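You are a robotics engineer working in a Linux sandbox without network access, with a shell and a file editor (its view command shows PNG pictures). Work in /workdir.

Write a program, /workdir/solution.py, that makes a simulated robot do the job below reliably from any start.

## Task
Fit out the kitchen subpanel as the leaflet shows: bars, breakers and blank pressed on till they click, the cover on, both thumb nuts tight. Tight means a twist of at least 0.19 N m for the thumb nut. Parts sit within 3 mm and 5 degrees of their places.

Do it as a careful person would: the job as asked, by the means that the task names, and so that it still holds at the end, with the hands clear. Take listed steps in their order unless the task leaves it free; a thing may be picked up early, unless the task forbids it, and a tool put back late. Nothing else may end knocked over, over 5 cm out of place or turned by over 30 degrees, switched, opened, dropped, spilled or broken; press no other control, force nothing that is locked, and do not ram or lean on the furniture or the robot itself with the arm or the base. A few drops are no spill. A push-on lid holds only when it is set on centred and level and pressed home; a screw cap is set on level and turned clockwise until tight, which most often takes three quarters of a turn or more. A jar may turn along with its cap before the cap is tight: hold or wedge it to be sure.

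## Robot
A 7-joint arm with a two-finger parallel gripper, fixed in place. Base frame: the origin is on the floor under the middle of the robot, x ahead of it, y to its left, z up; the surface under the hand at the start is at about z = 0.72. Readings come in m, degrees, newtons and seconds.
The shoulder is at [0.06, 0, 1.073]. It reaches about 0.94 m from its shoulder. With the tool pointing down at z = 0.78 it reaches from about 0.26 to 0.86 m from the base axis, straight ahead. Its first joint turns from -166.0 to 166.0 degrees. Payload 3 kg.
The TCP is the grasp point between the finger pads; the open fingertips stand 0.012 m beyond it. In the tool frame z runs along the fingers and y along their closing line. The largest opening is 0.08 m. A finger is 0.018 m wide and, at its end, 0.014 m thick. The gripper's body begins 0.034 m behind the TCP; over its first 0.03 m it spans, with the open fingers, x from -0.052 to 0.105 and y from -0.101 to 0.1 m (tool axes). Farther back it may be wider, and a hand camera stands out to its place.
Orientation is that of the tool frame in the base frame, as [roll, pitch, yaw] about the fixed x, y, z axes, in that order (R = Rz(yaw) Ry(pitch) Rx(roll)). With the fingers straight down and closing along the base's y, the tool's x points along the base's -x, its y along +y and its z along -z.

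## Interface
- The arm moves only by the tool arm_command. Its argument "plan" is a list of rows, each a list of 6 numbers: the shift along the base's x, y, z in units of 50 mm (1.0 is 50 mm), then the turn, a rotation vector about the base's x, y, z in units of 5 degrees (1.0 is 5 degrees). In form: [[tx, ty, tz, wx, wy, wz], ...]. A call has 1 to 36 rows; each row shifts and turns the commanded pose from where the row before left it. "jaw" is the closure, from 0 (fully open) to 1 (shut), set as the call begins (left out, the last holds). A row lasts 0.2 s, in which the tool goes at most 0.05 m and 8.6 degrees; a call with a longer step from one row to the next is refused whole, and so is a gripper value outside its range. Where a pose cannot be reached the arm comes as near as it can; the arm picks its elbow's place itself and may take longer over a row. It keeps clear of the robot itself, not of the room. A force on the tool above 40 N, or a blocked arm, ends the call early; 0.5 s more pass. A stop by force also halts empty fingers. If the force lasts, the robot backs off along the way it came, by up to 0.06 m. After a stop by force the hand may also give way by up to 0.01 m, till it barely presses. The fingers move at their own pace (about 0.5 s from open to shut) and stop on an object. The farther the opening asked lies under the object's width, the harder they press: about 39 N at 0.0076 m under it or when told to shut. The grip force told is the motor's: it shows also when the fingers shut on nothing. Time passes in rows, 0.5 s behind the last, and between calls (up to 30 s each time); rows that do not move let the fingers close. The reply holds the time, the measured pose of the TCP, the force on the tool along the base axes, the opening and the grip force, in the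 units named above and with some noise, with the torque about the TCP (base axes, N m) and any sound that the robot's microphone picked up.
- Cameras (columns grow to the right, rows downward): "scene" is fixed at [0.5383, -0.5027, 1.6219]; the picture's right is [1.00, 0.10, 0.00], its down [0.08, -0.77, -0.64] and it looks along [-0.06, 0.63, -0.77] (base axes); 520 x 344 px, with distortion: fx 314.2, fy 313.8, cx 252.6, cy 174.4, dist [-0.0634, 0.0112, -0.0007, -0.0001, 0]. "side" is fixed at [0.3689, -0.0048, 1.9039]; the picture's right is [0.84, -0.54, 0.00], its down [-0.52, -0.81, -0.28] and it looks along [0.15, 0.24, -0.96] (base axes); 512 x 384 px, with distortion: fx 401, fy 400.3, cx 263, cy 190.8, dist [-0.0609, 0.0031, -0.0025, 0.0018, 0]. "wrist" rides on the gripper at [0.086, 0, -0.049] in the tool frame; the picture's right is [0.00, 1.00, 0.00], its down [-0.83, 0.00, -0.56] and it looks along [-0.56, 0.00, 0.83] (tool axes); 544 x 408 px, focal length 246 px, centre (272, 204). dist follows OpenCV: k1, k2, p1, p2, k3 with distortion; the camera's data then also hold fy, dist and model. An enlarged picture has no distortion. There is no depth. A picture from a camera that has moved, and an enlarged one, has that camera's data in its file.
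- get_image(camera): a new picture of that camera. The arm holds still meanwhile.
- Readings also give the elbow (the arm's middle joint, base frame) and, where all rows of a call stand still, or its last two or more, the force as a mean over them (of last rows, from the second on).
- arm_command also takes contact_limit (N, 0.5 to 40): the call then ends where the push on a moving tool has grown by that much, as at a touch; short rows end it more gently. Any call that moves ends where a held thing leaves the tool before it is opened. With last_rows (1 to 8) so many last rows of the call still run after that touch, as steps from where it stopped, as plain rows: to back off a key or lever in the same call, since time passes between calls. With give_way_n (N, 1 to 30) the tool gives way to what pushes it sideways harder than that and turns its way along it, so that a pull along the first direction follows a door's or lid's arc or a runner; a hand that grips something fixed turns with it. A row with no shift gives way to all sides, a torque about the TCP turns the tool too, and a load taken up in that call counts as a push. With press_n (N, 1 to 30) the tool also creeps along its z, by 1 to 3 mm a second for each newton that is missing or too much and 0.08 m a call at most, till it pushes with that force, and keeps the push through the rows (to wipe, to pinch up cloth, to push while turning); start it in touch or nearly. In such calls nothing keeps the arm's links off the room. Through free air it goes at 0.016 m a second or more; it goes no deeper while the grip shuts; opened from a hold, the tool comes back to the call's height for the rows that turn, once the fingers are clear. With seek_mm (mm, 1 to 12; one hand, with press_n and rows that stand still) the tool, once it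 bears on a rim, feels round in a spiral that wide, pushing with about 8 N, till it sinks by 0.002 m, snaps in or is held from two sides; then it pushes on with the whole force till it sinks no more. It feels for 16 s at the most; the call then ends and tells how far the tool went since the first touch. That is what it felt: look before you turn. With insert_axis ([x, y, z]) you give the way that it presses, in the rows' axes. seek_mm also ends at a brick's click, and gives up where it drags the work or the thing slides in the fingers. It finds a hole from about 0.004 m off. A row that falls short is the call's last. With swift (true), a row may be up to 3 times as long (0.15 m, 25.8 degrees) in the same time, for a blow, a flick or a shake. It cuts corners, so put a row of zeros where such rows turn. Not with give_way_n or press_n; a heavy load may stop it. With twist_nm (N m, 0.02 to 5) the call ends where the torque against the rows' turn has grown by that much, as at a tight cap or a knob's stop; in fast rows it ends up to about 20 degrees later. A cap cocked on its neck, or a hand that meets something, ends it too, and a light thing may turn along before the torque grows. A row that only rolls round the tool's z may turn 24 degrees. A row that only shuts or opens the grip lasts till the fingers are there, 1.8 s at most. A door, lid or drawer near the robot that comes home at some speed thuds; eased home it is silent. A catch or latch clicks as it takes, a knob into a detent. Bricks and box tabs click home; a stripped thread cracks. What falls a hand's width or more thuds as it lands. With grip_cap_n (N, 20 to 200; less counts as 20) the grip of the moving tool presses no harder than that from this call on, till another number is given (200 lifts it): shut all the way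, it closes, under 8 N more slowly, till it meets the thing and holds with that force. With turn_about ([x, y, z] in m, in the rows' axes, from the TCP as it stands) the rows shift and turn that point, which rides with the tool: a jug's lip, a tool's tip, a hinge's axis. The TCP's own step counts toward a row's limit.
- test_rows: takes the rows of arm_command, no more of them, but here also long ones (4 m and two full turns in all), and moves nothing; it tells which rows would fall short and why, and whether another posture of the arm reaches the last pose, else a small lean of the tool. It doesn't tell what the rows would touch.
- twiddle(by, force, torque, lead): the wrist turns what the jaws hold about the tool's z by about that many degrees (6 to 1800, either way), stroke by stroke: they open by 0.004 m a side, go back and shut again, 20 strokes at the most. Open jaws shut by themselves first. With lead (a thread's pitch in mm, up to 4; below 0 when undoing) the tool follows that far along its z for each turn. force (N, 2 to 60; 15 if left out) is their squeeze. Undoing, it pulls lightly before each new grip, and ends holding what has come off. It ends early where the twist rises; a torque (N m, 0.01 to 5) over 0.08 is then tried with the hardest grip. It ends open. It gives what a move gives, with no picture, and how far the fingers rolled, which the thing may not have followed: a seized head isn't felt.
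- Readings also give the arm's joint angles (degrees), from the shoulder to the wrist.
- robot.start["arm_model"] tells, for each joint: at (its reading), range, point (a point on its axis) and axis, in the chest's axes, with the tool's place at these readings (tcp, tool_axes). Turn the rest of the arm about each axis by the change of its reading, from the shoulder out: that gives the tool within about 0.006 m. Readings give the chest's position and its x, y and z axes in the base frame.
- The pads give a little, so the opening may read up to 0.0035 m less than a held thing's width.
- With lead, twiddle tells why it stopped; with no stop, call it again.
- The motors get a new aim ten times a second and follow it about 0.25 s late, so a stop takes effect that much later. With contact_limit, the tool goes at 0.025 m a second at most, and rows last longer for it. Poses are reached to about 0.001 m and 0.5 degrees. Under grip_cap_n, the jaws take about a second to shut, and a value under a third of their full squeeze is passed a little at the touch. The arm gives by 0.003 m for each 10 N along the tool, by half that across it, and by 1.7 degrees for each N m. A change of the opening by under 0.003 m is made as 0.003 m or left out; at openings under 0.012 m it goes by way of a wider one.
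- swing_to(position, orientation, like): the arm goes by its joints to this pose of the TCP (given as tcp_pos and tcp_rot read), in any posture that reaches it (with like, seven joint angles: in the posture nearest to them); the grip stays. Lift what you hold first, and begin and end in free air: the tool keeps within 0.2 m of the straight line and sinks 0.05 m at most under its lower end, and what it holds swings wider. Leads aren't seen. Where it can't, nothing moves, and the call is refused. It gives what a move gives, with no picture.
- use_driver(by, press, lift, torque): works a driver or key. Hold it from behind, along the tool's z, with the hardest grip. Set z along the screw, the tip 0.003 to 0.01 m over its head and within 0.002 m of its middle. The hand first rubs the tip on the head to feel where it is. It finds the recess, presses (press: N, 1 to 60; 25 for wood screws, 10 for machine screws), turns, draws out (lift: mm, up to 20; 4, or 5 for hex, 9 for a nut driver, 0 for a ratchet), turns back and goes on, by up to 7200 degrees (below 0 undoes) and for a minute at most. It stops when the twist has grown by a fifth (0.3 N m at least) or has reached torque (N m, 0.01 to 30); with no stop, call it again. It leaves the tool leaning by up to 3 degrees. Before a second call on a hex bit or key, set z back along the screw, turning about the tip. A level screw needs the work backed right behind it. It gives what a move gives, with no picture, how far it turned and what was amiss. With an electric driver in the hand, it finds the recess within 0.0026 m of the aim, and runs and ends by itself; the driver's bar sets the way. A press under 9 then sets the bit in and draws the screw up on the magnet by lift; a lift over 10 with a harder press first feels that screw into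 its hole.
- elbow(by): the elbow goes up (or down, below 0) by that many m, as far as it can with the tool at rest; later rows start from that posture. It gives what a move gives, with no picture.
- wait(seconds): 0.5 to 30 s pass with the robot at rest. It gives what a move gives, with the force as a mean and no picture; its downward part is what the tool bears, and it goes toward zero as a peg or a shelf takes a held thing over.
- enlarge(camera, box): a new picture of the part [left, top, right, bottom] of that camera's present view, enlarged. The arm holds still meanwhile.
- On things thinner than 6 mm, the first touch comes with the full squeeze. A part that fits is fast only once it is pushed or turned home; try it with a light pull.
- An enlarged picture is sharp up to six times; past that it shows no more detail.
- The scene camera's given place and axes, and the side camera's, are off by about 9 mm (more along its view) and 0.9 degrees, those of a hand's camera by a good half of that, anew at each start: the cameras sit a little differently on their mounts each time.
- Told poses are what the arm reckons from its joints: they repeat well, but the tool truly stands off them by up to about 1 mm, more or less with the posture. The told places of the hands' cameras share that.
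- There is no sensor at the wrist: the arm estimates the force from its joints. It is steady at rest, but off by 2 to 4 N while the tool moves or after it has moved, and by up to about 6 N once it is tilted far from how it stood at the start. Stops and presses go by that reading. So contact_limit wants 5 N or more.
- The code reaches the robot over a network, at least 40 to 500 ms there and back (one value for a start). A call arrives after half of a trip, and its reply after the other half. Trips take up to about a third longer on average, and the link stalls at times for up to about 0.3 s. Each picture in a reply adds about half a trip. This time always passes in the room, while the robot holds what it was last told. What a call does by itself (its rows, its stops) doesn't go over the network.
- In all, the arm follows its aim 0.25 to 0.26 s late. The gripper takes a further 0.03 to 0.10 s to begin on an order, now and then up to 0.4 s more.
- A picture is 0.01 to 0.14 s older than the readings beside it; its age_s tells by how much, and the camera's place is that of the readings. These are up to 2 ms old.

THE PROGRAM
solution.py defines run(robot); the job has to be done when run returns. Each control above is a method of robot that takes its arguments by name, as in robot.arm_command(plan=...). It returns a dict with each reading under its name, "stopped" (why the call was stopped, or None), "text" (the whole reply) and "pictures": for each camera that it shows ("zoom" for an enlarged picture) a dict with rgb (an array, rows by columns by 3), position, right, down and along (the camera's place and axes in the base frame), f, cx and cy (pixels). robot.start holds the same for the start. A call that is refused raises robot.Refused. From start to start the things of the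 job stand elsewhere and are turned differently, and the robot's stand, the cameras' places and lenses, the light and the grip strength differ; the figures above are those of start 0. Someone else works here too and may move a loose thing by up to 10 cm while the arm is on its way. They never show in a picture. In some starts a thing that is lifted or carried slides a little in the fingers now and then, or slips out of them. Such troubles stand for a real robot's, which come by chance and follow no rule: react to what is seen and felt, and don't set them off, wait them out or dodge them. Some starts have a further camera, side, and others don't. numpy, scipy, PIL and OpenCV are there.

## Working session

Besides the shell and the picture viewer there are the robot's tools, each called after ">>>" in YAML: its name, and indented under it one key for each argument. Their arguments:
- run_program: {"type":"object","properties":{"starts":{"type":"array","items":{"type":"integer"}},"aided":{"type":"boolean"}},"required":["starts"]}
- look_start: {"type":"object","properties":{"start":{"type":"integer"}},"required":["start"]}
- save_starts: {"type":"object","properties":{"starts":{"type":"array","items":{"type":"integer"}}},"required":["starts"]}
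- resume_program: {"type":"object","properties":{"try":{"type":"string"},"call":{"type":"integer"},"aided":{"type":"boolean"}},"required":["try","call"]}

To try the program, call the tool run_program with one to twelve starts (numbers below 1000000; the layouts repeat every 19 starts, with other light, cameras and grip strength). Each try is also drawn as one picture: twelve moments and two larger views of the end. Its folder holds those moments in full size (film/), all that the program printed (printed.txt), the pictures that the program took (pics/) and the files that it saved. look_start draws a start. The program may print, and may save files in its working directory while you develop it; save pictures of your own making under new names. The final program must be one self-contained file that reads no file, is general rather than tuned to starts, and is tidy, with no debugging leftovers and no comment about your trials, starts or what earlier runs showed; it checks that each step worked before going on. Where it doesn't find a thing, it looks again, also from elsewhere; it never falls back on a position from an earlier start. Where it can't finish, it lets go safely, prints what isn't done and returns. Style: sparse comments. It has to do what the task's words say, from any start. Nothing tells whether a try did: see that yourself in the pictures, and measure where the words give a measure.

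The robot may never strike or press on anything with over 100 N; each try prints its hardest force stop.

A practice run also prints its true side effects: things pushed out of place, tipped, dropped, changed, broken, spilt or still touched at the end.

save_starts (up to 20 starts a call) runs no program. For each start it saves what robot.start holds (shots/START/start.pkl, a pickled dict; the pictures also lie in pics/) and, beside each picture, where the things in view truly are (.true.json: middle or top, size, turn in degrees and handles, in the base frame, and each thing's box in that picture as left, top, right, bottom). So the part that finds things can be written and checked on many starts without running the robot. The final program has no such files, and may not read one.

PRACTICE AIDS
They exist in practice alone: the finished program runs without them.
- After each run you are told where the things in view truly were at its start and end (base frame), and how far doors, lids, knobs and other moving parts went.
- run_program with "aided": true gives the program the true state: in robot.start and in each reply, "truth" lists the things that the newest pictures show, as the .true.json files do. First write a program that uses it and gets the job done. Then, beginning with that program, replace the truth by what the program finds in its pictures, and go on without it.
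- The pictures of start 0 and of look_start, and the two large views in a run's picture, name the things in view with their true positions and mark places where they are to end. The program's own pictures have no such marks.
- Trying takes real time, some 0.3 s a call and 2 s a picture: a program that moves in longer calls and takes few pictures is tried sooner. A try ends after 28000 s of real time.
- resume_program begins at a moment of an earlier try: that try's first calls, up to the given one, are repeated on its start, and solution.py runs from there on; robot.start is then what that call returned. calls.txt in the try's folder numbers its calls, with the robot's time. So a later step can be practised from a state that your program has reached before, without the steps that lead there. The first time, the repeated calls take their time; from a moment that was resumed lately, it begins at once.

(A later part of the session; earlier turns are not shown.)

```bash
cd /workdir && cat src/h_grips.py src/i_hand.py
```

```text
# ---------------------------------------------------------------- ways to hold the parts

class Grip:
    """The tool's pose in a part's frame, the part's width between the pads, and how little the grip is liked."""

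    def __init__(self, pose, width, cost, final):
        self.pose, self.width, self.cost, self.final = pose, width * MM, cost, final
        self.gap = min(OPEN, self.width + 13 * MM)

    def suits(self, rest):
        """Whether the hand keeps off the bench when the part rests like this."""
        tool = rest @ self.pose
        low = [apply(T, shape.corners)[:, 2].min() for shape, T in fingers(tool, self.gap) + [(PALM, tool)]]
        return abs(tool[2, 1]) < 0.2 and tool[2, 2] < -0.15 and min(low[:2]) > 1.4 * MM and low[2] > 4 * MM


def pinch(point, closing, back, width, cost=0.0, final=False):
    """The hand at point (mm) with its wrist toward back, both ways round."""
    return [Grip(frame(np.c_[np.cross(back, y), y, -back], np.array(point) * MM), width, cost, final)
            for y in (closing, -closing)]


def leaning(up, toward, degrees):
    return up * np.cos(np.radians(degrees)) + toward * np.sin(np.radians(degrees))


def fingertip(degrees):
    """How far (mm) a leaning finger reaches below the TCP."""
    return 12 * np.cos(np.radians(degrees)) + 9.5 * abs(np.sin(np.radians(degrees)))


def breaker_grips(kind):
    half, grips = kind.shape.hi[0] / MM, []
    grips += pinch((0, 0, 59.2), EY, EZ, 44, final=True)
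    for s in (1, -1):
        for a in (22, 36, 46, 54, 62, 70, 77, 90):
            for x, cost in ((half - 7, 0), (half + 1, 12))[:1 + (a > 60)]:
                grips += pinch((s * x, 0, 47 + fingertip(a)), EY, leaning(EZ, s * EX, a), 44, cost + abs(a - 60) / 6)
        for a, (y, top), (depth, cost) in itertools.product((0, -18, 18, -35, 35), ((14, 60), (33, 45.4), (-33, 45.4)),
                                                            ((19, 5), (11, 14))):
            y = y if top == 60 else np.sign(y) * (23.5 + fingertip(90 - abs(a)) * (a * y > 0) + (9.5 + abs(a) / 5) * (a * y <= 0))
            grips += pinch((s * (half - depth + fingertip(a)), y, top / 2), EZ, leaning(s * EX, EY, a), top, cost + abs(a) / 4)
    for a in (0, -20, 20, -38, 38):
        grips += pinch((0, 0, 55), EX, leaning(EZ, EY, a), 2 * half, 5 + abs(a) / 4)
    return grips


def bar_grips():
    grips = []
    for x, a in itertools.product((0, -22, 22, -42, 42), (0, -20, 20, -36, 36)):
        cost = abs(x) / 4 + abs(a) / 4
        grips += pinch((x, 0, 12 + fingertip(a)), EY, leaning(EZ, EX, a), 11.6, cost, x == a == 0)
        for grip in pinch((x, fingertip(a) - 5, 10.5), EZ, leaning(EY, EX, a), 21.5, cost):
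            grip.pose = shift(z=10.5 * MM) @ spin(EX, -9.6) @ shift(z=-10.5 * MM) @ grip.pose
            grips.append(grip)
    return grips


def nut_grips():
    grips = []
    for yaw, (a, low) in itertools.product(range(0, 180, 15), ((0, 7), (0, 10), (-22, 4), (22, 4), (-38, 2), (38, 2))):
        side, closing = apply(spin(EZ, yaw), [EX, EY])
        back = leaning(EZ, side, a)
        point = side * 3 * back.dot(side) + EZ * (low + fingertip(a))
        grips += pinch(point, closing, back, 26, low + abs(a) / 4 + (yaw % 45 > 0), a == 0)
    return grips


def blank_grips():
    grips = []
    for a, (low, cost) in itertools.product((0, -20, 20, -36, 36), ((9, 0), (15, 8))):
        grips += pinch((a / 7, 0, low + fingertip(a)), EY, leaning(EZ, EX, a), 33.4, cost + abs(a) / 4, a == 0)
        grips += pinch((0, 0, low + fingertip(a)), EX, leaning(EZ, EY, a), 9.8, cost + abs(a) / 4)
    return grips


def cover_grips():
    return [grip for x, y, a in itertools.product((0, -16, 16), (-50, 50), (0, -15, 15, -30, 30))
            for grip in pinch((x, y, 27), EY, leaning(EZ, EX, a), 10, abs(x) / 2 + abs(a) / 4, True)]


def roll_path(along, flip):
    """Tool poses, in the frame of a lying bar, by which one pad's edge rolls it onto its base."""
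    rest, edge, gap = GROUND_BAR.rests[1], 4.5, ROLL_GAP
    hinge = shift(along, apply(rest, [0, -7.75 * MM, 9 * MM])[1] + 9 * MM)
    a = np.radians(np.arange(0, 51, 5))
    arc = [(-2.6 - edge, 16.0), (-1.3 - edge, 15.8)]
    arc += list(zip(15.5 * np.sin(a) - edge * np.cos(a), 15.5 * np.cos(a) + edge * np.sin(a)))
    arc += [(11.5, 13.5), (14, 14.5), (17, 16)]
    hand = spin(EX, 8) @ shift(0, -gap / 2, 12 * MM) @ spin(EZ, flip) @ DOWN
    return [inv(rest) @ hinge @ shift(0, y * MM, (z - 2.3) * MM) @ hand for y, z in arc]


ROLL_GAP = 23 * MM
ROLLS = []
for offset, turn in itertools.product((0, -18, 18, -32, 32), (0, 180)):
    ROLLS.append(Grip(roll_path(offset * MM, turn)[7], 23, abs(offset) / 2, False))
    ROLLS[-1].path = roll_path(offset * MM, turn)


@functools.cache
def grips_at(kind, rest):
    """The grips that can be taken on a part in one of its rests."""
    makers = {NUT: nut_grips, BLANK: blank_grips, COVER: cover_grips, GROUND_BAR: bar_grips, NEUTRAL_BAR: bar_grips}
    if not hasattr(kind, 'grips'):
        kind.grips = makers[kind]() if kind in makers else breaker_grips(kind)
    return sorted((grip for grip in kind.grips if grip.suits(kind.rests[rest])), key=lambda grip: grip.cost)


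@functools.cache
def awkward_grips_at(kind, rest):
    """Askew and shallow grips that do for getting a part out of a tight place."""
    shape, grips = kind.bulk, []
    pad = np.array([(x, 0, z) for x in np.linspace(-7.5, 7.5, 6) for z in np.linspace(-6.5, 10.5, 7)]) * MM
    for grip in grips_at(kind, rest):
        if (kind.rests[rest] @ grip.pose)[2, 2] > -0.9 or (kind is NUT and grip.cost > 7):
            continue
        for x, up, pitch, roll in itertools.product((0, -6, 6), (0, 3, 6), (0, -5, 5, -9, 9, -14, 14), (0, -9, 9)):
            pose = grip.pose @ shift(x * MM, 0, -up * MM) @ spin(EY, pitch) @ spin(EX, roll)
            overlap = min((shape.depth(apply(pose, pad + [0, 0, s * grip.width * np.sin(np.radians(roll)) / 2])) < 0).sum()
                          for s in (1, -1))
            other = Grip(pose, grip.width / MM, 40 - overlap + abs(roll) + abs(pitch) / 3 + abs(x), False)
            if overlap >= 9 and other.suits(kind.rests[rest]) and all(
                    body.distance(apply(inv(T), shape.cloud), MM) >= MM for body, T in fingers(pose, grip.width + 7 * MM)):
                grips.append(other)
    return sorted(grips, key=lambda grip: grip.cost)


# ---------------------------------------------------------------- picking up and setting down

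LIFT = 55 * MM


class Handler(Looker):
    """Takes parts, stands them up and sets them down."""

    def usable(self, pose, grips, obstacles, count=6, margin=3 * MM):
        """Some grips that the hand can take on a part at pose, best first."""
        tools = [pose @ grip.pose for grip in grips]
        if not tools:
            return []
        postures, reached = self.linkage.solve(tools + [raised(T, LIFT) for T in tools])
        joints, found = self.linkage.forward(postures)[1], []
        costs = [grip.cost for grip in grips] + 1.5 * self.linkage.strain(postures[:len(grips)])
        for i in sorted(np.flatnonzero(reached.reshape(2, -1).all(0)), key=lambda i: costs[i]):
            room = self.room_for(obstacles, tools[i], grips[i].gap, joints[i], margin)
            if room >= margin:
                found.append((costs[i] - 1.5 * room / MM, i))
                if len(found) >= count:
                    break
        return [grips[i] for _, i in sorted(found)]

    @staticmethod
    def room_for(obstacles, tool, gap, joints, least):
        room = min(12 * MM, obstacles.arm_room(joints))
        for height in (0, LIFT / 2, LIFT):
            if room >= least:
                room = min(room, obstacles.hand_room(raised(tool, height), gap, 12 * MM))
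        return room

    def at_seat(self, kind, grips, seats):
        """The grips with which a part can be brought to one of its seats, each with that seat."""
        pairs = list(itertools.product(grips, seats))
        tools = [seat @ grip.pose for grip, seat in pairs]
        postures, reached = self.linkage.solve(tools + [raised(T, 0.1) for T in tools])
        strain = abs(postures[:len(pairs), 6] - self.linkage.easy[6].mean())
        return {pairs[i][0]: pairs[i][1] for i in np.argsort(-strain) if reached.reshape(2, -1).all(0)[i]}

    def onward(self, kind, rest, seats):
        """The grips that bring a part in this rest a step nearer to its seat."""
        if rest == 0:
            return list(self.at_seat(kind, [grip for grip in grips_at(kind, 0) if grip.final], seats))
        if kind in BARS:
            return ROLLS
        return [grip for grip in grips_at(kind, rest) if grip in grips_at(kind, 0)]

    def free_spot(self, thing, grip, rest, then=None, shun=None):
        """A pose on the bench at which the part can be set down, and taken again by one of the grips then."""
        kind, obstacles = thing.kind, self.obstacles(thing)
        shape = kind.bulk
        grid = apply(self.panel, [(x, y, 0) for x in np.arange(-0.6, 0.61, 0.025) for y in np.arange(-0.18, 0.45, 0.025)])
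        space = cKDTree(obstacles.points[:, :2]).query(grid[:, :2])[0]
        reach = np.linalg.norm((grid - self.linkage.shoulder)[:, :2], axis=1)
        costs = 3 * (shape.radius + 0.07 - space).clip(0) + 0.5 * abs(reach - 0.58) + 0.3 * np.linalg.norm(grid - thing.centre, axis=1)
        keep = (space > (shape.hi - shape.lo)[:2].min() / 2 + 0.012) & (reach > 0.33) & (reach < 0.78)
        if shun is not None:
            keep &= np.linalg.norm(grid - shun, axis=1) > 0.16 + shape.radius
        places = []
        for i in np.argsort(costs):
            if keep[i] and len(places) < 60 and all(np.linalg.norm(grid[i] - p) > 0.04 for p in places):
                places.append(grid[i])
        for group in (places[:4], places[4:20], places[20:]):
            poses = [shift(*p) @ spin(EZ, yaw) @ centred(kind, rest) for p in group for yaw in range(0, 360, 20)]
            poses = [T for T in poses if self.is_on_bench(shape, T) and obstacles.room(shape, T, 0.014) >= 0.014]
            if not poses:
                continue
            postures, reached = self.linkage.solve([T @ grip.pose for T in poses])
            joints = self.linkage.forward(postures)[1]
            strain = (abs(postures - self.linkage.easy.mean(1)) / np.ptp(self.linkage.easy, axis=1))[:, 3:].max(1)
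            for i in np.argsort(strain):
                if (reached[i] and self.room_for(obstacles, poses[i] @ grip.pose, grip.gap, joints[i], 8 * MM) >= 8 * MM
                        and self.usable(poses[i], [grip], obstacles, 1)
                        and (then is None or self.usable(poses[i], then, obstacles, 1, 9 * MM))):
                    return poses[i]
        return None

    def is_on_bench(self, shape, T):
        corners = apply(inv(self.panel) @ T, shape.corners)[:, :2]
        return (corners > BENCH[0] + 0.02).all() and (corners < BENCH[1] - 0.02).all()

    def way_to_move(self, thing, grips, rest, **wishes):
        for grip in self.usable(thing.pose, grips, self.obstacles(thing))[:4]:
            spot = self.free_spot(thing, grip, rest, **wishes)
            if spot is not None:
                return thing, grip, spot
        return None

    def next_move(self, thing, seats):
        """What to do next for a part, as (part, grip, where to set it down or None); None if nothing can be done."""
        kind, rest = thing.kind, thing.rest
        onward = self.onward(kind, rest, seats)
        if rest == 0 or kind in BARS:
            grips = self.usable(thing.pose, onward, self.obstacles(thing), margin=(4 if rest else 3) * MM)
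            move = (thing, grips[0], None) if grips else None
        else:
            move = self.way_to_move(thing, onward, 0, then=self.onward(kind, 0, seats))
        return move or self.way_to_move(thing, grips_at(kind, rest), rest, then=onward)

    def awkward_move(self, thing, seats):
        kind, rest = thing.kind, thing.rest
        return self.way_to_move(thing, awkward_grips_at(kind, rest), rest, then=self.onward(kind, rest, seats))

    def way_to_clear(self, thing):
        """A move that takes a neighbour out of the way."""
        loose = [t for t in self.things if t.kind in STOCK and not t.fitted and t is not thing]
        loose.sort(key=lambda t: np.linalg.norm(t.centre - thing.centre) - t.kind.shape.radius)
        grips = grips_at(thing.kind, thing.rest)
        for count in range(1, 6):
            if self.usable(thing.pose, grips, self.obstacles(thing, *loose[:count]), 1):
                for other in loose[count - 1::-1]:
                    move = self.way_to_move(other, grips_at(other.kind, other.rest), other.rest, shun=thing.centre)
                    if move:
                        return move
        return None

    def hover(self, thing, grip):
        """Goes over a part and makes sure that it is still there."""
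        self.arm.jaws(grip.gap)
        self.travel(raised(thing.pose @ grip.pose, LIFT))
        view = self.view()
        score, T = settle([view], thing.kind, thing.pose, self.bodies(thing), self.ground, (3, 1.5, 1, 0.6))
        if score < 0.55 or apart(T, thing.pose)[0] > 5 * MM:
            raise Trouble(f'the {thing.kind.name} is not where it was')
        thing.pose = T
        self.recheck(view, thing)
        if not self.usable(T, [grip], self.obstacles(thing), margin=MM):
            raise Trouble(f'something is in the way of the {thing.kind.name}')

    def descend(self, goal):
        arm = self.arm
        arm.follow([raised(goal, LIFT - 5 * MM)])
        if arm.follow([goal], contact_limit=9):
            arm.follow([raised(goal, LIFT)])
            raise Trouble('the hand met something')

    def take(self, thing, grip):
        arm = self.arm
        self.hover(thing, grip)
        goal = thing.pose @ grip.pose
        self.descend(goal)
        arm.jaws(SHUT)
        if abs(arm.gap + 1.5 * MM - grip.width) > 3.5 * MM:
            self.let_go(grip.gap)
            raise Trouble(f'the {thing.kind.name} was not gripped')
        self.held, self.in_hand, self.width = thing, inv(grip.pose), arm.gap
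        self.grip, self.taken_rest = grip, thing.rest
        arm.follow([raised(goal, 8 * MM), raised(goal, LIFT)], stride=0.02)
        self.check_hold()

    def check_hold(self):
        if self.arm.gap < self.width - 3 * MM:
            raise Trouble(f'the {self.held.kind.name} slipped out')

    def look_at_hand(self, *also):
        """Measures how the part sits in the fingers. Gives the view."""
        arm, kind, shape = self.arm, self.held.kind, self.held.kind.shape
        self.check_hold()
        view = self.view(np.vstack([apply(arm.tool @ self.in_hand, shape.corners * 1.1), *also]))
        loose = np.r_[np.array([5, 0.5, 5]) * MM, np.radians([1.5, 10, 15 if kind is NUT else 1.5])]
        best, enough = (None, 0), 0.92 if kind is NUT else 0.72
        for x, z, a in itertools.product((0, -6, 6), (0, 6), (0, -12, 12)):
            guess = arm.tool @ shift(x * MM, 0, z * MM) @ spin(EY, a) @ self.in_hand
            found = fit_part([view], kind, guess, loose, (3, 2, 1, 0.6), self.bodies(), arm.tool[:3, :3])
            best = max(best, found, key=lambda f: f[1])
            if best[1] > enough:
                break
        if best[1] > 0.4:
            self.in_hand = inv(arm.tool) @ best[0]
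        self.agreement = best[1]
        return view

    def let_go(self, gap, lift=LIFT):
        arm = self.arm
        if self.held:
            self.held.pose, self.held = arm.tool @ self.in_hand, None
        arm.jaws(gap)
        arm.follow([raised(arm.aim, 20 * MM), raised(arm.aim, lift)], stride=0.02)

    def set_down(self, spot):
        arm, thing = self.arm, self.held
        self.travel(raised(spot @ inv(self.in_hand), 0.04))
        if thing.kind not in BARS:
            self.recheck(self.look_at_hand())
        goal = spot @ inv(self.in_hand)
        arm.follow([raised(goal, 0.03)])
        arm.follow([raised(goal, 4 * MM)], contact_limit=7) or arm.follow([raised(goal, -1.2 * MM)], stride=0.0015, contact_limit=6)
        self.check_hold()
        if arm.tool[2, 3] > goal[2, 3] + 9 * MM:
            arm.follow([raised(arm.aim, LIFT)])
            raise Trouble('the spot is not free')
        self.let_go(self.grip.gap)
        thing.pose = spot

    def roll(self, thing, grip):
        """Rolls a lying bar onto its base: one pad's edge presses on the base's side, the other pad backs it up."""
        arm = self.arm
        self.hover(thing, grip)
        arm.jaws(ROLL_GAP)
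        path = [thing.pose @ T for T in grip.path]
        self.descend(raised(path[0], 6 * MM))
        arm.follow(path[:1], stride=0.002, rest=1)
        arm.follow(path[1:], rest=1)
        arm.jaws(ROLL_GAP + 10 * MM)
        arm.follow([raised(arm.aim, LIFT)], stride=0.015)
        thing.pose = thing.pose @ inv(thing.kind.rests[1]) @ shift(y=4 * MM)
```

```bash
cd /workdir && cat src/j_job.py src/z_run.py
```

```text
# ---------------------------------------------------------------- the job

def slot(number):
    return shift((number - 5) * PITCH * MM, 0, (BED + 1.5) * MM)


STEPS = [(GROUND_BAR, shift(0, -PINS * MM, (FLOOR + 0.5) * MM)), (NEUTRAL_BAR, shift(0, PINS * MM, (FLOOR + 0.5) * MM)),
         (DOUBLE, slot(1.5)), (RED_BREAKER, slot(3)), (BLUE_BREAKER, slot(4)),
         (YELLOW_BREAKER, slot(6)), (YELLOW_BREAKER, slot(7)), (RED_BREAKER, slot(8)), (BLUE_BREAKER, slot(9)),
         (COVER, shift(z=LEDGE * MM)),
         (NUT, shift(-STUD * MM, 0, (LEDGE + SHEET) * MM)), (NUT, shift(STUD * MM, 0, (LEDGE + SHEET) * MM)),
         (BLANK, shift(z=(LEDGE + SHEET - 4) * MM))]
CROWN = Shape(STUDS + [Solid(apply(seat, solid.corners) / MM) for kind, seat in STEPS if kind in BREAKERS
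                       for solid in kind.shape.solids[1:]], [circle(x, 0, 79.8, 2.1) for x in (-STUD, STUD)], step=1.2)
THREAD, HIGH_GRIP, LOW_GRIP, NUT_GAP = 6.3 * MM, 24.7 * MM, 17.5 * MM, 32 * MM
TIGHT = 0.19


class Fitter(Handler):
    """Fits the parts into the panel."""

    current = None

    def get_bearings(self):
        far = self.find_panel()
        self.take_stock(far + self.survey(0.36, np.arange(-0.5, 0.52, 0.25), (-0.07, 0.18)), 0.55)

    def plan(self, kind, seats):
        self.search(kind)
        loose = sorted(self.loose(kind), key=lambda t: (t is not self.current, t.rest > 0))
        for way in (self.next_move, self.awkward_move, lambda t, _: self.way_to_clear(t)):
            for thing in loose:
                move = way(thing, seats)
                if move:
                    return move
        for thing in loose:
            self.inspect(thing)
        raise Trouble(f'the {kind.name} cannot be got at')

    def fetch(self, kind, seats):
        """Takes a part upright, regripping it as needed. Gives the seat that it can be brought to."""
        seen = None
        for _ in range(20):
            thing, grip, spot = self.plan(kind, seats)
            self.current = thing
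            if thing is not seen:
                seen = thing if self.inspect(thing) else None
            elif spot is not None:
                self.take(thing, grip)
                self.set_down(spot)
                seen = None
            elif thing.rest:
                self.roll(thing, grip)
                seen = None
            else:
                self.take(thing, grip)
                return inv(self.panel) @ self.at_seat(kind, [grip], seats)[grip]
        raise Trouble(f'the {kind.name} would not stand up')

    def sight(self, seat):
        """The tool pose that brings the held part to its seat, from one picture of both."""
        kind = self.held.kind
        inside = kind in BARS + BREAKERS
        view = self.look_at_hand(apply(self.panel @ seat, (box(70, 60, 1) if inside else box(40, 30, 1)).corners))
        others = [(t.kind.bulk, t.pose) for t in self.things if t.fitted and (inside or t.kind not in BREAKERS)]
        others.append((kind.shape, self.arm.tool @ self.in_hand))
        panel, agreement = fit([view], PANEL.shape if inside else CROWN, self.panel, slack(2, 0.2, 0.01, 0.2), (2, 1.2, 0.8, 0.6), others)
        self.local = panel if agreement > (0.5 if inside else 0.65) else self.panel
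        self.panel_agreement = agreement
        sag = inv(self.arm.tool) @ self.arm.aim if kind is COVER else UPRIGHT
        return self.local @ seat @ inv(self.in_hand) @ sag

    def lower_to(self, seat, high, low, aside=0.0):
        """Brings the held part down beside its neighbours and then onto its seat."""
        arm, beside = self.arm, shift(aside) @ seat
        self.travel(raised(self.panel @ beside @ inv(self.in_hand), high))
        goal = self.sight(beside)
        if arm.follow([raised(goal, high), raised(goal, low)], contact_limit=8):
            raise Trouble(f'the {self.held.kind.name} met something over its place')
        goal = self.sight(seat)
        arm.follow([raised(goal, low)], rest=1)
        arm.follow([raised(goal, -4 * MM)], stride=0.0015, contact_limit=6)
        self.check_hold()

    def height_over(self, seat):
        return (self.arm.tool @ self.in_hand)[2, 3] - (self.panel @ seat)[2, 3]

    def press_till_click(self, snaps):
        arm = self.arm
        for force in (12, 20, 28, 34):
            if arm.snaps == snaps:
                arm.press(force)
        arm.follow([arm.tool])
        return arm.snaps > snaps

    def leave(self, seat):
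        thing = self.held
        self.let_go(self.grip.width + 8 * MM, 0.08)
        thing.pose, thing.fitted = self.panel @ seat, True

    def snap_in(self, seat):
        arm, kind, snaps = self.arm, self.held.kind, self.arm.snaps
        self.lower_to(seat, *((0.04, 0.017) if kind is BLANK else (0.078, 0.013)), 2.5 * MM * (kind in BREAKERS))
        if arm.snaps == snaps and self.height_over(seat) > 4 * MM:
            arm.press(12, seek_mm=4)
        if not self.press_till_click(snaps):
            raise Trouble(f'the {kind.name} did not click')
        self.leave(seat)

    def lay_on(self, seat):
        """Lowers the cover over the breakers and the studs."""
        for feel in (False, True, True):
            self.lower_to(seat, 0.05, 0.022)
            if feel and self.height_over(seat) > 2.5 * MM:
                self.arm.press(10, seek_mm=4)
            self.look_at_hand()
            corners = apply(inv(self.panel @ seat) @ self.arm.tool @ self.in_hand, rectangle(STUD * MM, 0.05, 0))
            if corners[:, 2].max() < 4.5 * MM:
                return self.leave(seat)
            self.arm.follow([raised(self.arm.tool, 0.003), raised(self.arm.tool, 0.035)], stride=0.008)
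        raise Trouble('the cover does not go on')

    def over_stud(self, seat):
        """The tool's pose at the foot of a stud, with the fingers beside the breakers and room to turn."""
        hands = [self.panel @ shift(*seat[:3, 3]) @ spin(EZ, yaw) @ DOWN for yaw in (0, 180)]
        postures, reached = self.linkage.solve([raised(T, 0.03) @ spin(EZ, a) for T in hands for a in (-45, 45)])
        costs = self.linkage.strain(postures) + 100 * ~reached + abs(postures[:, 6] - self.linkage.easy[6].mean()) / 10
        return hands[costs.reshape(2, 2).sum(1).argmin()]

    def start_nut(self, seat):
        """Sets the nut on the tip of its stud and gives it a first turn."""
        arm, thing = self.arm, self.held
        yaw = heading((inv(self.panel) @ self.over_stud(seat))[:3, 1]) + 15 - heading(self.in_hand[1])
        start = shift(*seat[:3, 3] + THREAD * EZ) @ spin(EZ, yaw)
        self.lower_to(start, 0.035, 0.02)
        if self.height_over(start) > 1.7 * MM:
            arm.press(8, seek_mm=4)
            arm.follow([arm.tool])
        self.look_at_hand()
        if self.height_over(start) > 1.7 * MM:
            raise Trouble('the nut does not find its stud')
        arm.follow([raised(arm.aim, -1.5 * MM) @ spin(EZ, 30)])
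        self.held, thing.pose, thing.fitted = None, self.panel @ seat, True

    def screw_down(self, seat):
        arm, hand = self.arm, self.local @ inv(self.panel) @ self.over_stud(seat)
        if np.linalg.norm((arm.tool - hand)[:3, 3]) > 0.04:
            arm.jaws(NUT_GAP)
            self.travel(raised(hand, 0.07))
        try:
            self.run_down(hand)
            self.tighten(hand)
        finally:
            arm.follow([raised(arm.aim, 0.02), raised(hand, 0.09)], gap=NUT_GAP, stride=0.02)

    def nut_height(self, hand):
        """How far the nut on this stud still stands over the cover."""
        arm, foot = self.arm, hand @ DOWN
        arm.follow([raised(hand, HIGH_GRIP)], gap=NUT_GAP, turn=20)
        view = self.view(apply(foot, box(22, 22, (-4, 26)).corners))
        T, agreement = max((fit_part([view], NUT, raised(foot, z * MM), slack(1, 5, 0.3, 10), (3, 2, 1, 0.6))
                            for z in (0, 3, 6)), key=lambda f: f[1])
        if agreement < 0.6:
            self.forget(self.occupant(inv(self.panel) @ foot))
            raise Trouble('the nut is not on its stud')
        return T[2, 3] - foot[2, 3]

    def run_down(self, hand):
        """Spins the nut down with the fingertips above the breakers."""
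        arm, high = self.arm, raised(hand, HIGH_GRIP)
        for _ in range(9):
            height = self.nut_height(hand)
            for _ in range(int(np.clip(4 * height / MM + 3, 3, 8))):
                arm.follow([high @ spin(EZ, -45)], gap=NUT_GAP, turn=20)
                stopped = arm.follow([high @ spin(EZ, 45)], gap=SHUT, turn=12, twist_nm=0.25)
                if stopped or arm.gap < 0.02:
                    break
            if stopped and self.nut_height(hand) < 1.2 * MM:
                return
        raise Trouble('the nut does not run down')

    def tighten(self, hand):
        """Short strokes with a deep grip, until the wrist feels that the nut is tight."""
        arm, low = self.arm, raised(hand, LOW_GRIP)
        for least in TIGHT + np.linspace(0.13, 0.04, 8):
            arm.follow([low @ spin(EZ, -20)], gap=NUT_GAP, stride=0.005)
            free = self.felt_twist(5)
            arm.jaws(SHUT)
            for yaw in np.arange(-18, 21, 2):
                arm.follow([low @ spin(EZ, yaw)], rest=1)
                if arm.reply['wrist_torque'][2] - free > least and self.felt_twist(3) - free > least:
                    return
        raise Trouble('the nut does not get tight')

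    def felt_twist(self, count):
        twists = []
        for _ in range(count):
            self.arm.hold_still(1)
            twists.append(self.arm.reply['wrist_torque'][2])
        return np.mean(twists)

    def occupant(self, seat):
        place = (self.panel @ seat)[:3, 3]
        return next((t for t in self.things if t.fitted and np.linalg.norm(t.pose[:3, 3] - place) < 3 * MM
                     and t.kind is not COVER), None)

    def clear_sides(self, seat):
        """Moves off the small parts that could not be got at with the cover on."""
        for thing in self.loose(NUT) + self.loose(BLANK):
            covered = Obstacles(self.bodies(thing) + [(COVER.bulk, self.panel @ seat), (STAND, UPRIGHT)], self.panel)
            grips = grips_at(thing.kind, thing.rest)
            if thing in self.things and not self.usable(thing.pose, grips, covered, 1, 5 * MM) and self.inspect(thing):
                wishes = dict(rest=thing.rest, then=[grip for grip in grips if grip.final or thing.rest])
                move = (self.way_to_move(thing, grips, **wishes)
                        or self.way_to_move(thing, awkward_grips_at(thing.kind, thing.rest), **wishes))
                if move:
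                    self.take(*move[:2])
                    self.set_down(move[2])

    def press_home(self):
        """Presses on again what has been heard to pop off."""
        arm, covered = self.arm, any(t.kind is COVER and t.fitted for t in self.things)
        kinds = BREAKERS + (BLANK,) + (() if covered else BARS)
        for thing in sorted(self.things, key=lambda t: np.linalg.norm(t.centre - arm.tool[:3, 3])):
            if arm.pops and thing.fitted and thing.kind in kinds:
                grips = [grip for grip in grips_at(thing.kind, 0) if grip.final]
                for grip in list(self.at_seat(thing.kind, grips, [thing.pose]))[-1:]:
                    goal = raised(thing.pose @ grip.pose, 5 * MM * (thing.kind in BREAKERS))
                    arm.jaws(grip.width + 8 * MM)
                    self.travel(raised(goal, LIFT))
                    self.descend(goal)
                    arm.jaws(SHUT)
                    arm.pops -= self.press_till_click(arm.snaps)
                    self.let_go(grip.width + 8 * MM)
        arm.pops = 0

    def install(self, kind, seat):
        if kind is COVER:
            self.clear_sides(seat)
        if not (kind is NUT and self.occupant(seat)):
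            put = {COVER: self.lay_on, NUT: self.start_nut}.get(kind, self.snap_in)
            put(self.fetch(kind, self.ways_in(kind, seat)))
        if kind is NUT:
            self.screw_down(seat)

    def ways_in(self, kind, seat):
        return [self.panel @ seat @ spin(EZ, yaw) for yaw in range(0, 360, 180 if kind in BARS else max(kind.period, 90))]

    def recover(self):
        """Gets the hand free and empty after a trouble."""
        arm, thing = self.arm, self.held
        if thing and arm.gap < self.width - 3 * MM:
            thing.pose, self.held = arm.tool @ self.in_hand, None
            self.forget(thing)
        low = self.ground + (0.17 if self.held else 0.12) - arm.tool[2, 3]
        if low > 0:
            arm.follow([raised(arm.aim, low)], stride=0.02)
        if self.held:
            spot = self.free_spot(thing, self.grip, self.taken_rest)
            if spot is None:
                raise Trouble(f'there is no room to set the {thing.kind.name} down')
            self.set_down(spot)

    def persist(self, action, *args):
        """Does something, clearing up and trying again after each trouble."""
        for attempt in range(12):
            try:
                if attempt:
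                    self.recover()
                return action(*args)
            except Trouble as trouble:
                last = trouble
                print(f'Trying again: {trouble}.')
        raise last

    def carry_out(self, kind, seat):
        self.persist(self.install, kind, seat)
        self.persist(self.press_home)

    def stand_back(self):
        """Sets down what is still held and takes the hand clear."""
        arm = self.arm
        with contextlib.suppress(Trouble):
            self.persist(self.recover)
        with contextlib.suppress(Trouble):
            self.travel(self.linkage.forward(self.overhead(arm.q))[0][0])


def run(robot):
    fitter, done = Fitter(robot), 0
    try:
        fitter.get_bearings()
        for kind, seat in STEPS:
            fitter.carry_out(kind, seat)
            done += 1
    except Trouble as trouble:
        print(f'Giving up: {trouble}. Not fitted: {", ".join(kind.name for kind, _ in STEPS[done:])}.')
    else:
        print('The subpanel is fitted out.')
    if fitter.panel is not None:
        fitter.stand_back()
```

```bash
cd /workdir && cat src/c_fit.py src/d_seek.py
```

```text
# ---------------------------------------------------------------- pictures

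class View:
    """A picture of the wrist camera. The mount's correction is shared by all views."""

    def __init__(self, picture, tool, gap, mount):
        self.rgb = np.asarray(picture['rgb'], np.float32)
        self.smooth = cv2.GaussianBlur(np.sqrt(self.rgb + 8) * 16, (0, 0), 0.8)
        self.f, self.middle = picture['f'], np.array([picture['cx'], picture['cy']]) - 0.5
        axes = np.c_[picture['right'], picture['down'], picture['along']]
        self.told = frame(Rotation.from_matrix(axes).as_matrix(), picture['position'])
        self.tool, self.gap, self.mount = tool, gap, mount
        self.size = np.array(self.rgb.shape[1::-1])
        self.maps = None

    @property
    def pose(self):
        return self.told @ self.mount

    def pixels(self, local):
        return self.f * local[..., :2] / local[..., 2:].clip(1e-3) + self.middle

    def project(self, points):
        return self.pixels(apply(inv(self.pose), points))

    def inside(self, uv, margin=0):
        return ((uv > margin) & (uv < self.size - 1 - margin)).all(-1)

    def on_plane(self, uv, z):
        pose = self.pose
        rays = np.c_[(np.atleast_2d(uv) - self.middle) / self.f, np.ones(np.size(uv) // 2)] @ pose[:3, :3].T
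        return pose[:3, 3] + rays * ((z - pose[2, 3]) / rays[:, 2:].clip(None, -1e-3))

    def blocked(self, points, others):
        """Which of the points lie behind the fingers or behind one of others, given as (shape, pose)."""
        eye = self.pose[:3, 3]
        hidden = np.zeros(len(points), bool)
        if len(points):
            rays = unit(points - eye)
            for shape, T in list(others) + fingers(self.tool, self.gap):
                to = apply(T, shape.centre) - eye
                near = np.linalg.norm(np.cross(rays, to), axis=1) < shape.radius + 2 * MM
                if near.any():
                    back = inv(T)
                    hidden[near] |= shape.hides(apply(back, points[near]), apply(back, eye), 0.8 * MM)
        return hidden


def sample(image, uv):
    flat = uv.reshape(-1, uv.shape[-2], 2).astype(np.float32)
    out = cv2.remap(image, flat, None, cv2.INTER_LINEAR, borderMode=cv2.BORDER_REPLICATE)
    return out.reshape(uv.shape[:-1] + image.shape[2:])


class Edges:
    """The edges of a shape that one view shows, and where they are found in it."""

    def __init__(self, view, shape, T, others):
        self.view, self.shape = view, shape
        index = shape.outline(apply(inv(T), view.pose[:3, 3]))
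        world = apply(T, shape.points[index])
        keep = view.inside(view.project(world), 4)
        keep[keep] = ~view.blocked(world[keep], others)
        self.index = index[keep]

    def search(self, T, reach):
        """Looks across each edge, as far as reach (m), for the strongest step."""
        view = self.view
        M = inv(view.pose) @ T
        local = apply(M, self.shape.points[self.index])
        uv = view.pixels(local)
        along = view.pixels(local + self.shape.tangents[self.index] @ M[:3, :3].T * 1e-4) - uv
        self.scale = view.f / local[:, 2]
        lengthwise = np.linalg.norm(along, axis=1) / (1e-4 * self.scale)
        along = unit(along + 1e-12)
        self.normal = along[:, ::-1] * [1, -1]
        pixels = max(reach * np.median(self.scale), 1.5)
        steps = np.arange(-np.ceil(pixels) - 2, np.ceil(pixels) + 3)
        grid = uv[:, None] + steps[:, None] * self.normal[:, None]
        profile = sum(sample(view.smooth, grid + k * along[:, None]) for k in (-1.5, 0, 1.5)) / 3
        slope = np.linalg.norm(profile[:, 2:] - profile[:, :-2], axis=2) / 2
        mid = slope[:, 1:-1]
        peaks = (mid >= slope[:, :-2]) & (mid > slope[:, 2:])
        merit = peaks * np.sqrt(mid) * np.exp(-0.5 * (steps[2:-2] / (0.7 * pixels)) ** 2)
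        k, rows = merit.argmax(1) + 1, np.arange(len(uv))
        a, b, c = slope[rows, k - 1], slope[rows, k], slope[rows, k + 1]
        offset = steps[k + 1] + (0.5 * (a - c) / np.minimum(a - 2 * b + c, -1e-6)).clip(-0.5, 0.5)
        self.found = uv + offset[:, None] * self.normal
        self.weight = (merit.max(1) > 0) * (lengthwise > 0.25) * ((b - 1.5) / 8).clip(0, 1)
        self.sigma = max(0.3 * pixels, 0.5)

    def equations(self, T):
        """Misfits (pixels) and their rates by a twist of the shape and by one of the camera."""
        M = inv(self.view.pose) @ T
        points = self.shape.points[self.index]
        local = apply(M, points)
        misfit = ((self.found - self.view.pixels(local)) * self.normal).sum(1)
        pull = np.c_[self.normal, -(self.normal * local[:, :2]).sum(1) / local[:, 2]] * (self.view.f / local[:, 2:])
        own = pull @ M[:3, :3]
        weight = self.weight / (1 + (misfit / self.sigma) ** 2) ** 2 / self.sigma ** 2
        return misfit, weight, np.c_[own, np.cross(points, own)], -np.c_[pull, np.cross(local, pull)]

    def agreement(self, T):
        """Per point, how well an edge of the picture lies on the model's."""
        misfit = self.equations(T)[0]
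        return (self.weight > 0.1) * (abs(misfit) < np.maximum(0.9, 0.45 * MM * self.scale))


def slack(xy, z, tilt, yaw):
    """How far (mm, degrees) a pose may be off along and about the base's axes."""
    return np.r_[np.array([xy, xy, z]) * MM, np.radians([tilt, tilt, yaw])]


def fit(views, shape, T, loose, reaches=(4, 2, 1, 0.6), others=(), axes=np.eye(3)):
    """Moves the shape onto the edges in the views. Gives the pose and the share of edge points that agree."""
    start, edges = T, []
    basis = np.kron(np.eye(2), axes.T @ T[:3, :3])
    prior = basis.T @ np.diag(loose ** -2.0) @ basis * 20
    for reach in reaches:
        edges = [e for e in (Edges(v, shape, T, others) for v in views) if len(e.index) > 8]
        for _ in range(2):
            for e in edges:
                e.search(T, reach * MM)
            for _ in range(2):
                H, g = prior.copy(), -prior @ untwist(inv(start) @ T)
                for e in edges:
                    misfit, weight, J, _ = e.equations(T)
                    H += J.T @ (J * weight[:, None])
                    g += J.T @ (weight * misfit)
                T = T @ twist(np.linalg.solve(H, g))
    return T, np.concatenate([e.agreement(T) for e in edges]).mean() if edges else 0.0


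def fit_part(views, kind, T, *args):
    """Like fit. A nut counts as round: it keeps the turn that it is given."""
    if kind is not NUT:
        return fit(views, kind.shape, T, *args)
    found, agreement = max((fit(views, kind.shape, T @ spin(EZ, yaw), *args) for yaw in (0, 10, 20)), key=lambda f: f[1])
    return found @ spin(EZ, heading((inv(found) @ T)[:, 0])), agreement


def calibrate(views, shape, T):
    """Fits the camera's mount and a fixed shape's pose together; each view may be off a little besides."""
    mount, start, told = views[0].mount, T, [v.told for v in views]
    sizes = [slack(30, 1, 0.01, 10), slack(8, 8, 0.5, 0.5)] + [slack(0.1, 0.1, 0.015, 0.015)] * len(views)
    prior = np.diag(np.concatenate(sizes) ** -2.0)
    for reach in (18, 14, 10, 7, 5, 3, 2, 1.2, 0.8, 0.6):
        edges = [Edges(v, shape, T, ()) for v in views]
        for _ in range(4):
            off = [inv(start) @ T, mount] + [inv(U) @ v.told for U, v in zip(told, views)]
            H, g = prior.copy(), -prior @ np.concatenate([untwist(U) for U in off])
            for i, e in enumerate(edges):
                if len(e.index) > 8:
                    e.search(T, reach * MM)
                    misfit, weight, J, C = e.equations(T)
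                    A = np.zeros((len(misfit), len(g)))
                    A[:, :12], A[:, 12 + 6 * i:18 + 6 * i] = np.c_[J, C], C
                    H += A.T @ (A * weight[:, None])
                    g += A.T @ (weight * misfit)
            steps = [twist(v) for v in np.linalg.solve(H, g).reshape(-1, 6)]
            T, mount[:] = T @ steps[0], mount @ steps[1]
            for view, step in zip(views, steps[2:]):
                view.told = view.told @ step
    return T, np.concatenate([e.agreement(T) for e in edges if len(e.index) > 8]).mean()


# ---------------------------------------------------------------- finding things by their tones

def ramp(v, zero, one):
    return ((v - zero) / (one - zero)).clip(0, 1)


def bench_colour(pixels, percentile):
    """The colour of the bench top among the pixels, to undo the camera's cast and brightness."""
    r, g, b = pixels.T
    warmth = (r - b) / (r + 1)
    woody = (r > g) & (g > b) & (r > 70) & (warmth < 0.6)
    return np.median(pixels[woody & (warmth > np.percentile(warmth[woody], percentile))], 0)


def tone_maps(rgb, wood):
    """Per pixel, how much it looks like each tone."""
    rgb = cv2.GaussianBlur(rgb, (0, 0), 0.6)
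    gain = np.float32([1.0, 0.83, 0.62] / wood)
    glare = ramp(rgb.max(2, keepdims=True), 235, 255)
    hue, sat, val = cv2.split(cv2.cvtColor(rgb * (gain * (1 - glare) + gain.mean() * glare), cv2.COLOR_RGB2HSV))

    def band(centre, full, none):
        return ramp(abs(wrap(hue - centre)), none, full)

    lit = ramp(val, 0.15, 0.28)
    maps = {
        WOOD: band(33, 9, 18) * ramp(sat, 0.16, 0.26) * ramp(sat, 0.62, 0.52) * ramp(val, 0.3, 0.5),
        DARK: np.maximum(ramp(val, 0.62, 0.42) * ramp(sat, 0.42, 0.26), ramp(val, 0.26, 0.16)),
        RED: band(0, 9, 17) * ramp(sat, 0.35, 0.55) * lit,
        BLUE: band(220, 20, 35) * ramp(sat, 0.25, 0.42) * lit,
        GREEN: band(128, 30, 50) * ramp(sat, 0.2, 0.35) * lit,
        YELLOW: band(50, 8, 15) * ramp(sat, 0.42, 0.58) * ramp(val, 0.3, 0.5),
        COPPER: band(20, 7, 14) * ramp(sat, 0.44, 0.58) * lit,
        BRASS: np.maximum(band(42, 11, 19) * ramp(sat, 0.52, 0.66) * lit,
                          band(54, 10, 16) * ramp(sat, 0.06, 0.15) * ramp(val, 1.1, 1.25)),
        WHITE: ramp(sat, 0.24, 0.14) * ramp(val, 0.75, 1.0),
        GREY: ramp(sat, 0.24, 0.14) * ramp(val, 0.3, 0.45)}
    maps[DULL] = np.maximum(maps[DARK], maps[GREY])
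    return np.dstack([maps[tone] for tone in range(len(maps))])


def look_up(view, points, tones):
    uv = view.project(points)
    column, row = np.moveaxis(uv.round().astype(int).clip(0, view.size - 1), -1, 0)
    return view.maps[row, column, tones], view.inside(uv)


def likeness(views, kind, T, others, offsets=np.zeros((1, 3)), ground=None):
    """How well the tones in the views fit a part at T, for each offset. Bare bench should show round it."""
    shape = kind.shape
    points, tones = shape.spots, shape.tones
    if ground is not None:
        corners = apply(T, shape.corners)
        ring = np.linspace(0, 2 * np.pi, 24, endpoint=False)
        out = np.c_[np.cos(ring), np.sin(ring), np.zeros(24)]
        outer = corners[(corners @ out.T).argmax(0)]
        halo = np.vstack([outer, (outer + np.roll(outer, 1, 0)) / 2]) + np.vstack([out, out]) * (4 * MM + 0.06 * shape.radius)
        halo[:, 2] = ground
        points, tones = np.vstack([points, apply(inv(T), halo)]), np.r_[tones, np.full(48, WOOD)]
    world = apply(T, points)
    groups, mirrors = np.unique(tones), np.zeros(len(tones), bool)
    if kind is NEUTRAL_BAR:
        mirrors[:len(shape.spots)] = (shape.tones == DULL) & (shape.normals @ T[2, :3] < 0.5)
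    total, count = np.zeros((len(offsets), len(groups))), np.zeros((len(offsets), len(groups)))
    for view in views:
        eye = apply(inv(T), view.pose[:3, 3])
        facing = np.ones(len(points))
        facing[:len(shape.spots)] = (unit(eye - shape.spots) * shape.normals).sum(1)
        index = np.flatnonzero((facing > 0.15) & ~mirrors)
        index = index[~shape.hides(points[index], eye, -0.05 * MM)]
        index = index[~view.blocked(world[index], others)]
        value, inside = look_up(view, world[index] + offsets[:, None], tones[index])
        member = (tones[index, None] == groups) * facing[index, None]
        total += (value * inside) @ member
        count += inside @ member
    weight = np.where(groups == WOOD, 0.6, 1.0)
    shown = count / (count + 1.5) if kind in BARS else np.ones_like(count)
    return (total / (count + 1.5)) @ weight / ((0.3 + 0.7 * shown) @ weight)


def anchors(view, kind, others, ground):
    """Places at which the view shows much of the kind's tone, with their strength."""
    scale = view.f / max(view.pose[2, 3] - ground, 0.05)
    sigma = kind.blur * scale
    shrink = max(1.0, sigma / 2)
    tone = cv2.resize(view.maps[..., kind.tone], None, fx=1 / shrink, fy=1 / shrink, interpolation=cv2.INTER_AREA)
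    near, far = (cv2.GaussianBlur(tone, (0, 0), k * sigma / shrink, borderType=cv2.BORDER_REPLICATE) for k in (1, 4))
    tone = near - far if kind.tone in (GREY, DARK) else near
    floor = 0.03 if kind is PANEL else 0.2
    rows, columns = np.nonzero((tone >= cv2.dilate(tone, np.ones((7, 7)))) & (tone > floor))
    height = np.median(kind.shape.spots[kind.shape.tones == kind.tone, 2])
    places = view.on_plane((np.c_[columns, rows] + 0.5) * shrink - 0.5, ground + (height if len(kind.rests) == 1 else 0.02))
    free = ~view.blocked(places, others)
    return list(zip(tone[rows, columns][free], [view] * free.sum(), places[free]))


def settle(views, kind, T, others, ground, reaches):
    """Fits a part that rests on a level surface; gives how well it fits (0 to 1) and its pose."""
    T, agreement = fit_part(views, kind, T, slack(10, 1, 0.3, 10), reaches, others)
    return 0.65 * likeness(views, kind, T, others, ground=ground)[0] + 0.35 * agreement, T


def showing(views, place, others, count):
    """The views that show a place largest."""
    place = np.array([place])
    good = [v for v in views if v.inside(v.project(place), 10)[0] and not v.blocked(place + [0, 0, 0.01], others)[0]]
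    return sorted(good, key=lambda v: np.linalg.norm(place - v.pose[:3, 3]) ** 2 / v.f)[:count]


def poses_near(views, kind, place, others, ground):
    """The best poses of a part whose tone shows at place."""
    shape = kind.shape
    stride = shape.radius / 14 if shape.radius > 0.1 else 4 * MM
    steps = np.arange(-4, 5) * stride
    offsets = np.array([(x, y, 0) for x in steps for y in steps])
    coloured = shape.spots[shape.tones == kind.tone]
    hubs = [coloured[coloured[:, 1] > 0].mean(0) if kind is COVER else coloured.mean(0)]
    period = 360 if kind is COVER else kind.period
    trials = []
    for rest, yaw, hub in itertools.product(kind.rests, np.arange(0, period, 6 if shape.radius > 0.1 else 12), hubs):
        T = raised(spin(EZ, yaw) @ rest, ground)
        T[:2, 3] += place[:2] - apply(T, hub)[:2]
        scores = likeness(views[:2], kind, T, others, offsets, ground)
        trials.append((scores.max(), shift(*offsets[scores.argmax()]) @ T))
    trials.sort(key=lambda trial: -trial[0])
    chosen = []
    for score, T in trials:
        if score > max(0.35, trials[0][0] - 0.12) and len(chosen) < 4 and all(apart(T, U)[1] > 20 for U in chosen):
            chosen.append(T)
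    reaches = (16, 10, 6, 4, 2, 1) if shape.radius > 0.1 else (5, 3, 2, 1)
    return [settle(views, kind, T, others, ground, reaches) for T in chosen]


def toggle_shows(views, kind, T):
    """How dark the views are where the toggle of a breaker at T would be."""
    toggle, values = kind.shape.solids[2], []
    spots = [(p, n) for p, n in toggle.surface(1.5 * MM) if p[2] > 0.062]
    points, normals = np.array(spots).transpose(1, 0, 2)
    for view in views:
        facing = (unit(apply(inv(T), view.pose[:3, 3]) - points) * normals).sum(1) > 0.2
        world = apply(T, points[facing])
        value, inside = look_up(view, world[~view.blocked(world, [(kind.shape, T)])], DARK)
        values += list(value[inside])
    return np.sum(values) / (len(values) + 2)


def centred(kind, rest):
    """A part in one of its rests with its middle over the origin."""
    return shift(*-apply(kind.rests[rest], kind.shape.centre)[:2]) @ kind.rests[rest]


def polish(views, kind, T, others, ground):
    """Refits a part, minding that a bar looks alike along its length and a breaker from both ends."""
    guesses = [T]
    if kind in BARS:
        middle = shift(*apply(T, kind.shape.centre)[:2], ground) @ spin(EZ, heading(T[:3, 0]))
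        guesses = [middle @ shift(x=d * MM) @ spin(EZ, yaw) @ centred(kind, rest)
                   for d in (0, -5, 5, -11, 11, -17, 17, -23, 23) for rest, yaw in ((0, 0), (1, 0), (1, 180))]
    reaches = (10, 6, 4, 2, 1, 0.6) if kind is COVER else (4, 2.5, 1.5, 1, 0.6)
    score, T = max((settle(views, kind, U, others, ground, reaches) for U in guesses), key=lambda f: f[0])
    if kind in BREAKERS:
        turned = settle(views, kind, T @ spin(EZ, 180), others, ground, (1.5, 1, 0.6))
        return max((score, T), turned, key=lambda f: f[0] + 0.5 * toggle_shows(views, kind, f[1]))
    return score, T


def overlaps(kind, T, others):
    inner = apply(T, kind.shape.centre + 0.7 * (kind.shape.spots - kind.shape.centre))
    return any((shape.depth(apply(inv(U), inner)) < 0).mean() > 0.05 for shape, U in others)


def seek(views, kind, others, ground, wanted=1, allowed=lambda place: True):
    """Up to wanted parts of a kind in the views, as (score, pose), best first."""
    leads = [a for v in views for a in anchors(v, kind, others, ground) if allowed(a[2])]
    places = np.array([place for _, _, place in leads]).reshape(-1, 3)
    reach = max(0.015, kind.shape.radius / 3)
    strengths = np.array([strength for strength, _, _ in leads])
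    support = [strength + 0.3 * np.sqrt(strengths[np.linalg.norm(places - place, axis=1) < reach].sum())
               for strength, _, place in leads]
    tried, found = [], []
    for i in np.argsort(support)[::-1]:
        _, view, place = leads[i]
        if len(tried) < 5 + 4 * wanted and all(np.linalg.norm(place - p) > reach for p in tried):
            tried.append(place)
            best = [view] + [v for v in showing(views, place, others, 3) if v is not view][:2]
            for _, T in poses_near(best, kind, place, others, ground):
                if not overlaps(kind, T, others):
                    found.append(settle(showing(views, apply(T, kind.shape.centre), others, 6) or best, kind, T, others, ground, (2, 1)))
    chosen = []
    for score, T in sorted(found, key=lambda f: -f[0]):
        if score > 0.4 and not overlaps(kind, T, [(kind.shape, U) for _, U in chosen]):
            chosen.append((score, T))
    return chosen[:wanted]


def find_leaflet(views, panel):
    """The leaflet stands behind the panel and roughly faces the way it does."""
    grid = np.array([(x, y, 0) for x in np.arange(-0.42, 0.43, 0.02) for y in np.arange(0.12, 0.42, 0.012)])
    offsets, trials = grid @ panel[:3, :3].T, []
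    for yaw in range(-45, 46, 5):
        T = panel @ spin(EZ, yaw)
        scores = likeness(views, LEAFLET, T, (), offsets, panel[2, 3])
        trials.append((scores.max(), shift(*offsets[scores.argmax()]) @ T))
    best = max(trials, key=lambda trial: trial[0])[1]
    fits = [settle(views, LEAFLET, best @ shift(x=d), [(PANEL.bulk, panel)], panel[2, 3], (24, 16, 10, 6, 4, 2))
            for d in np.arange(-0.16, 0.17, 0.04)]
    return max(fits, key=lambda f: f[0])[1]
```

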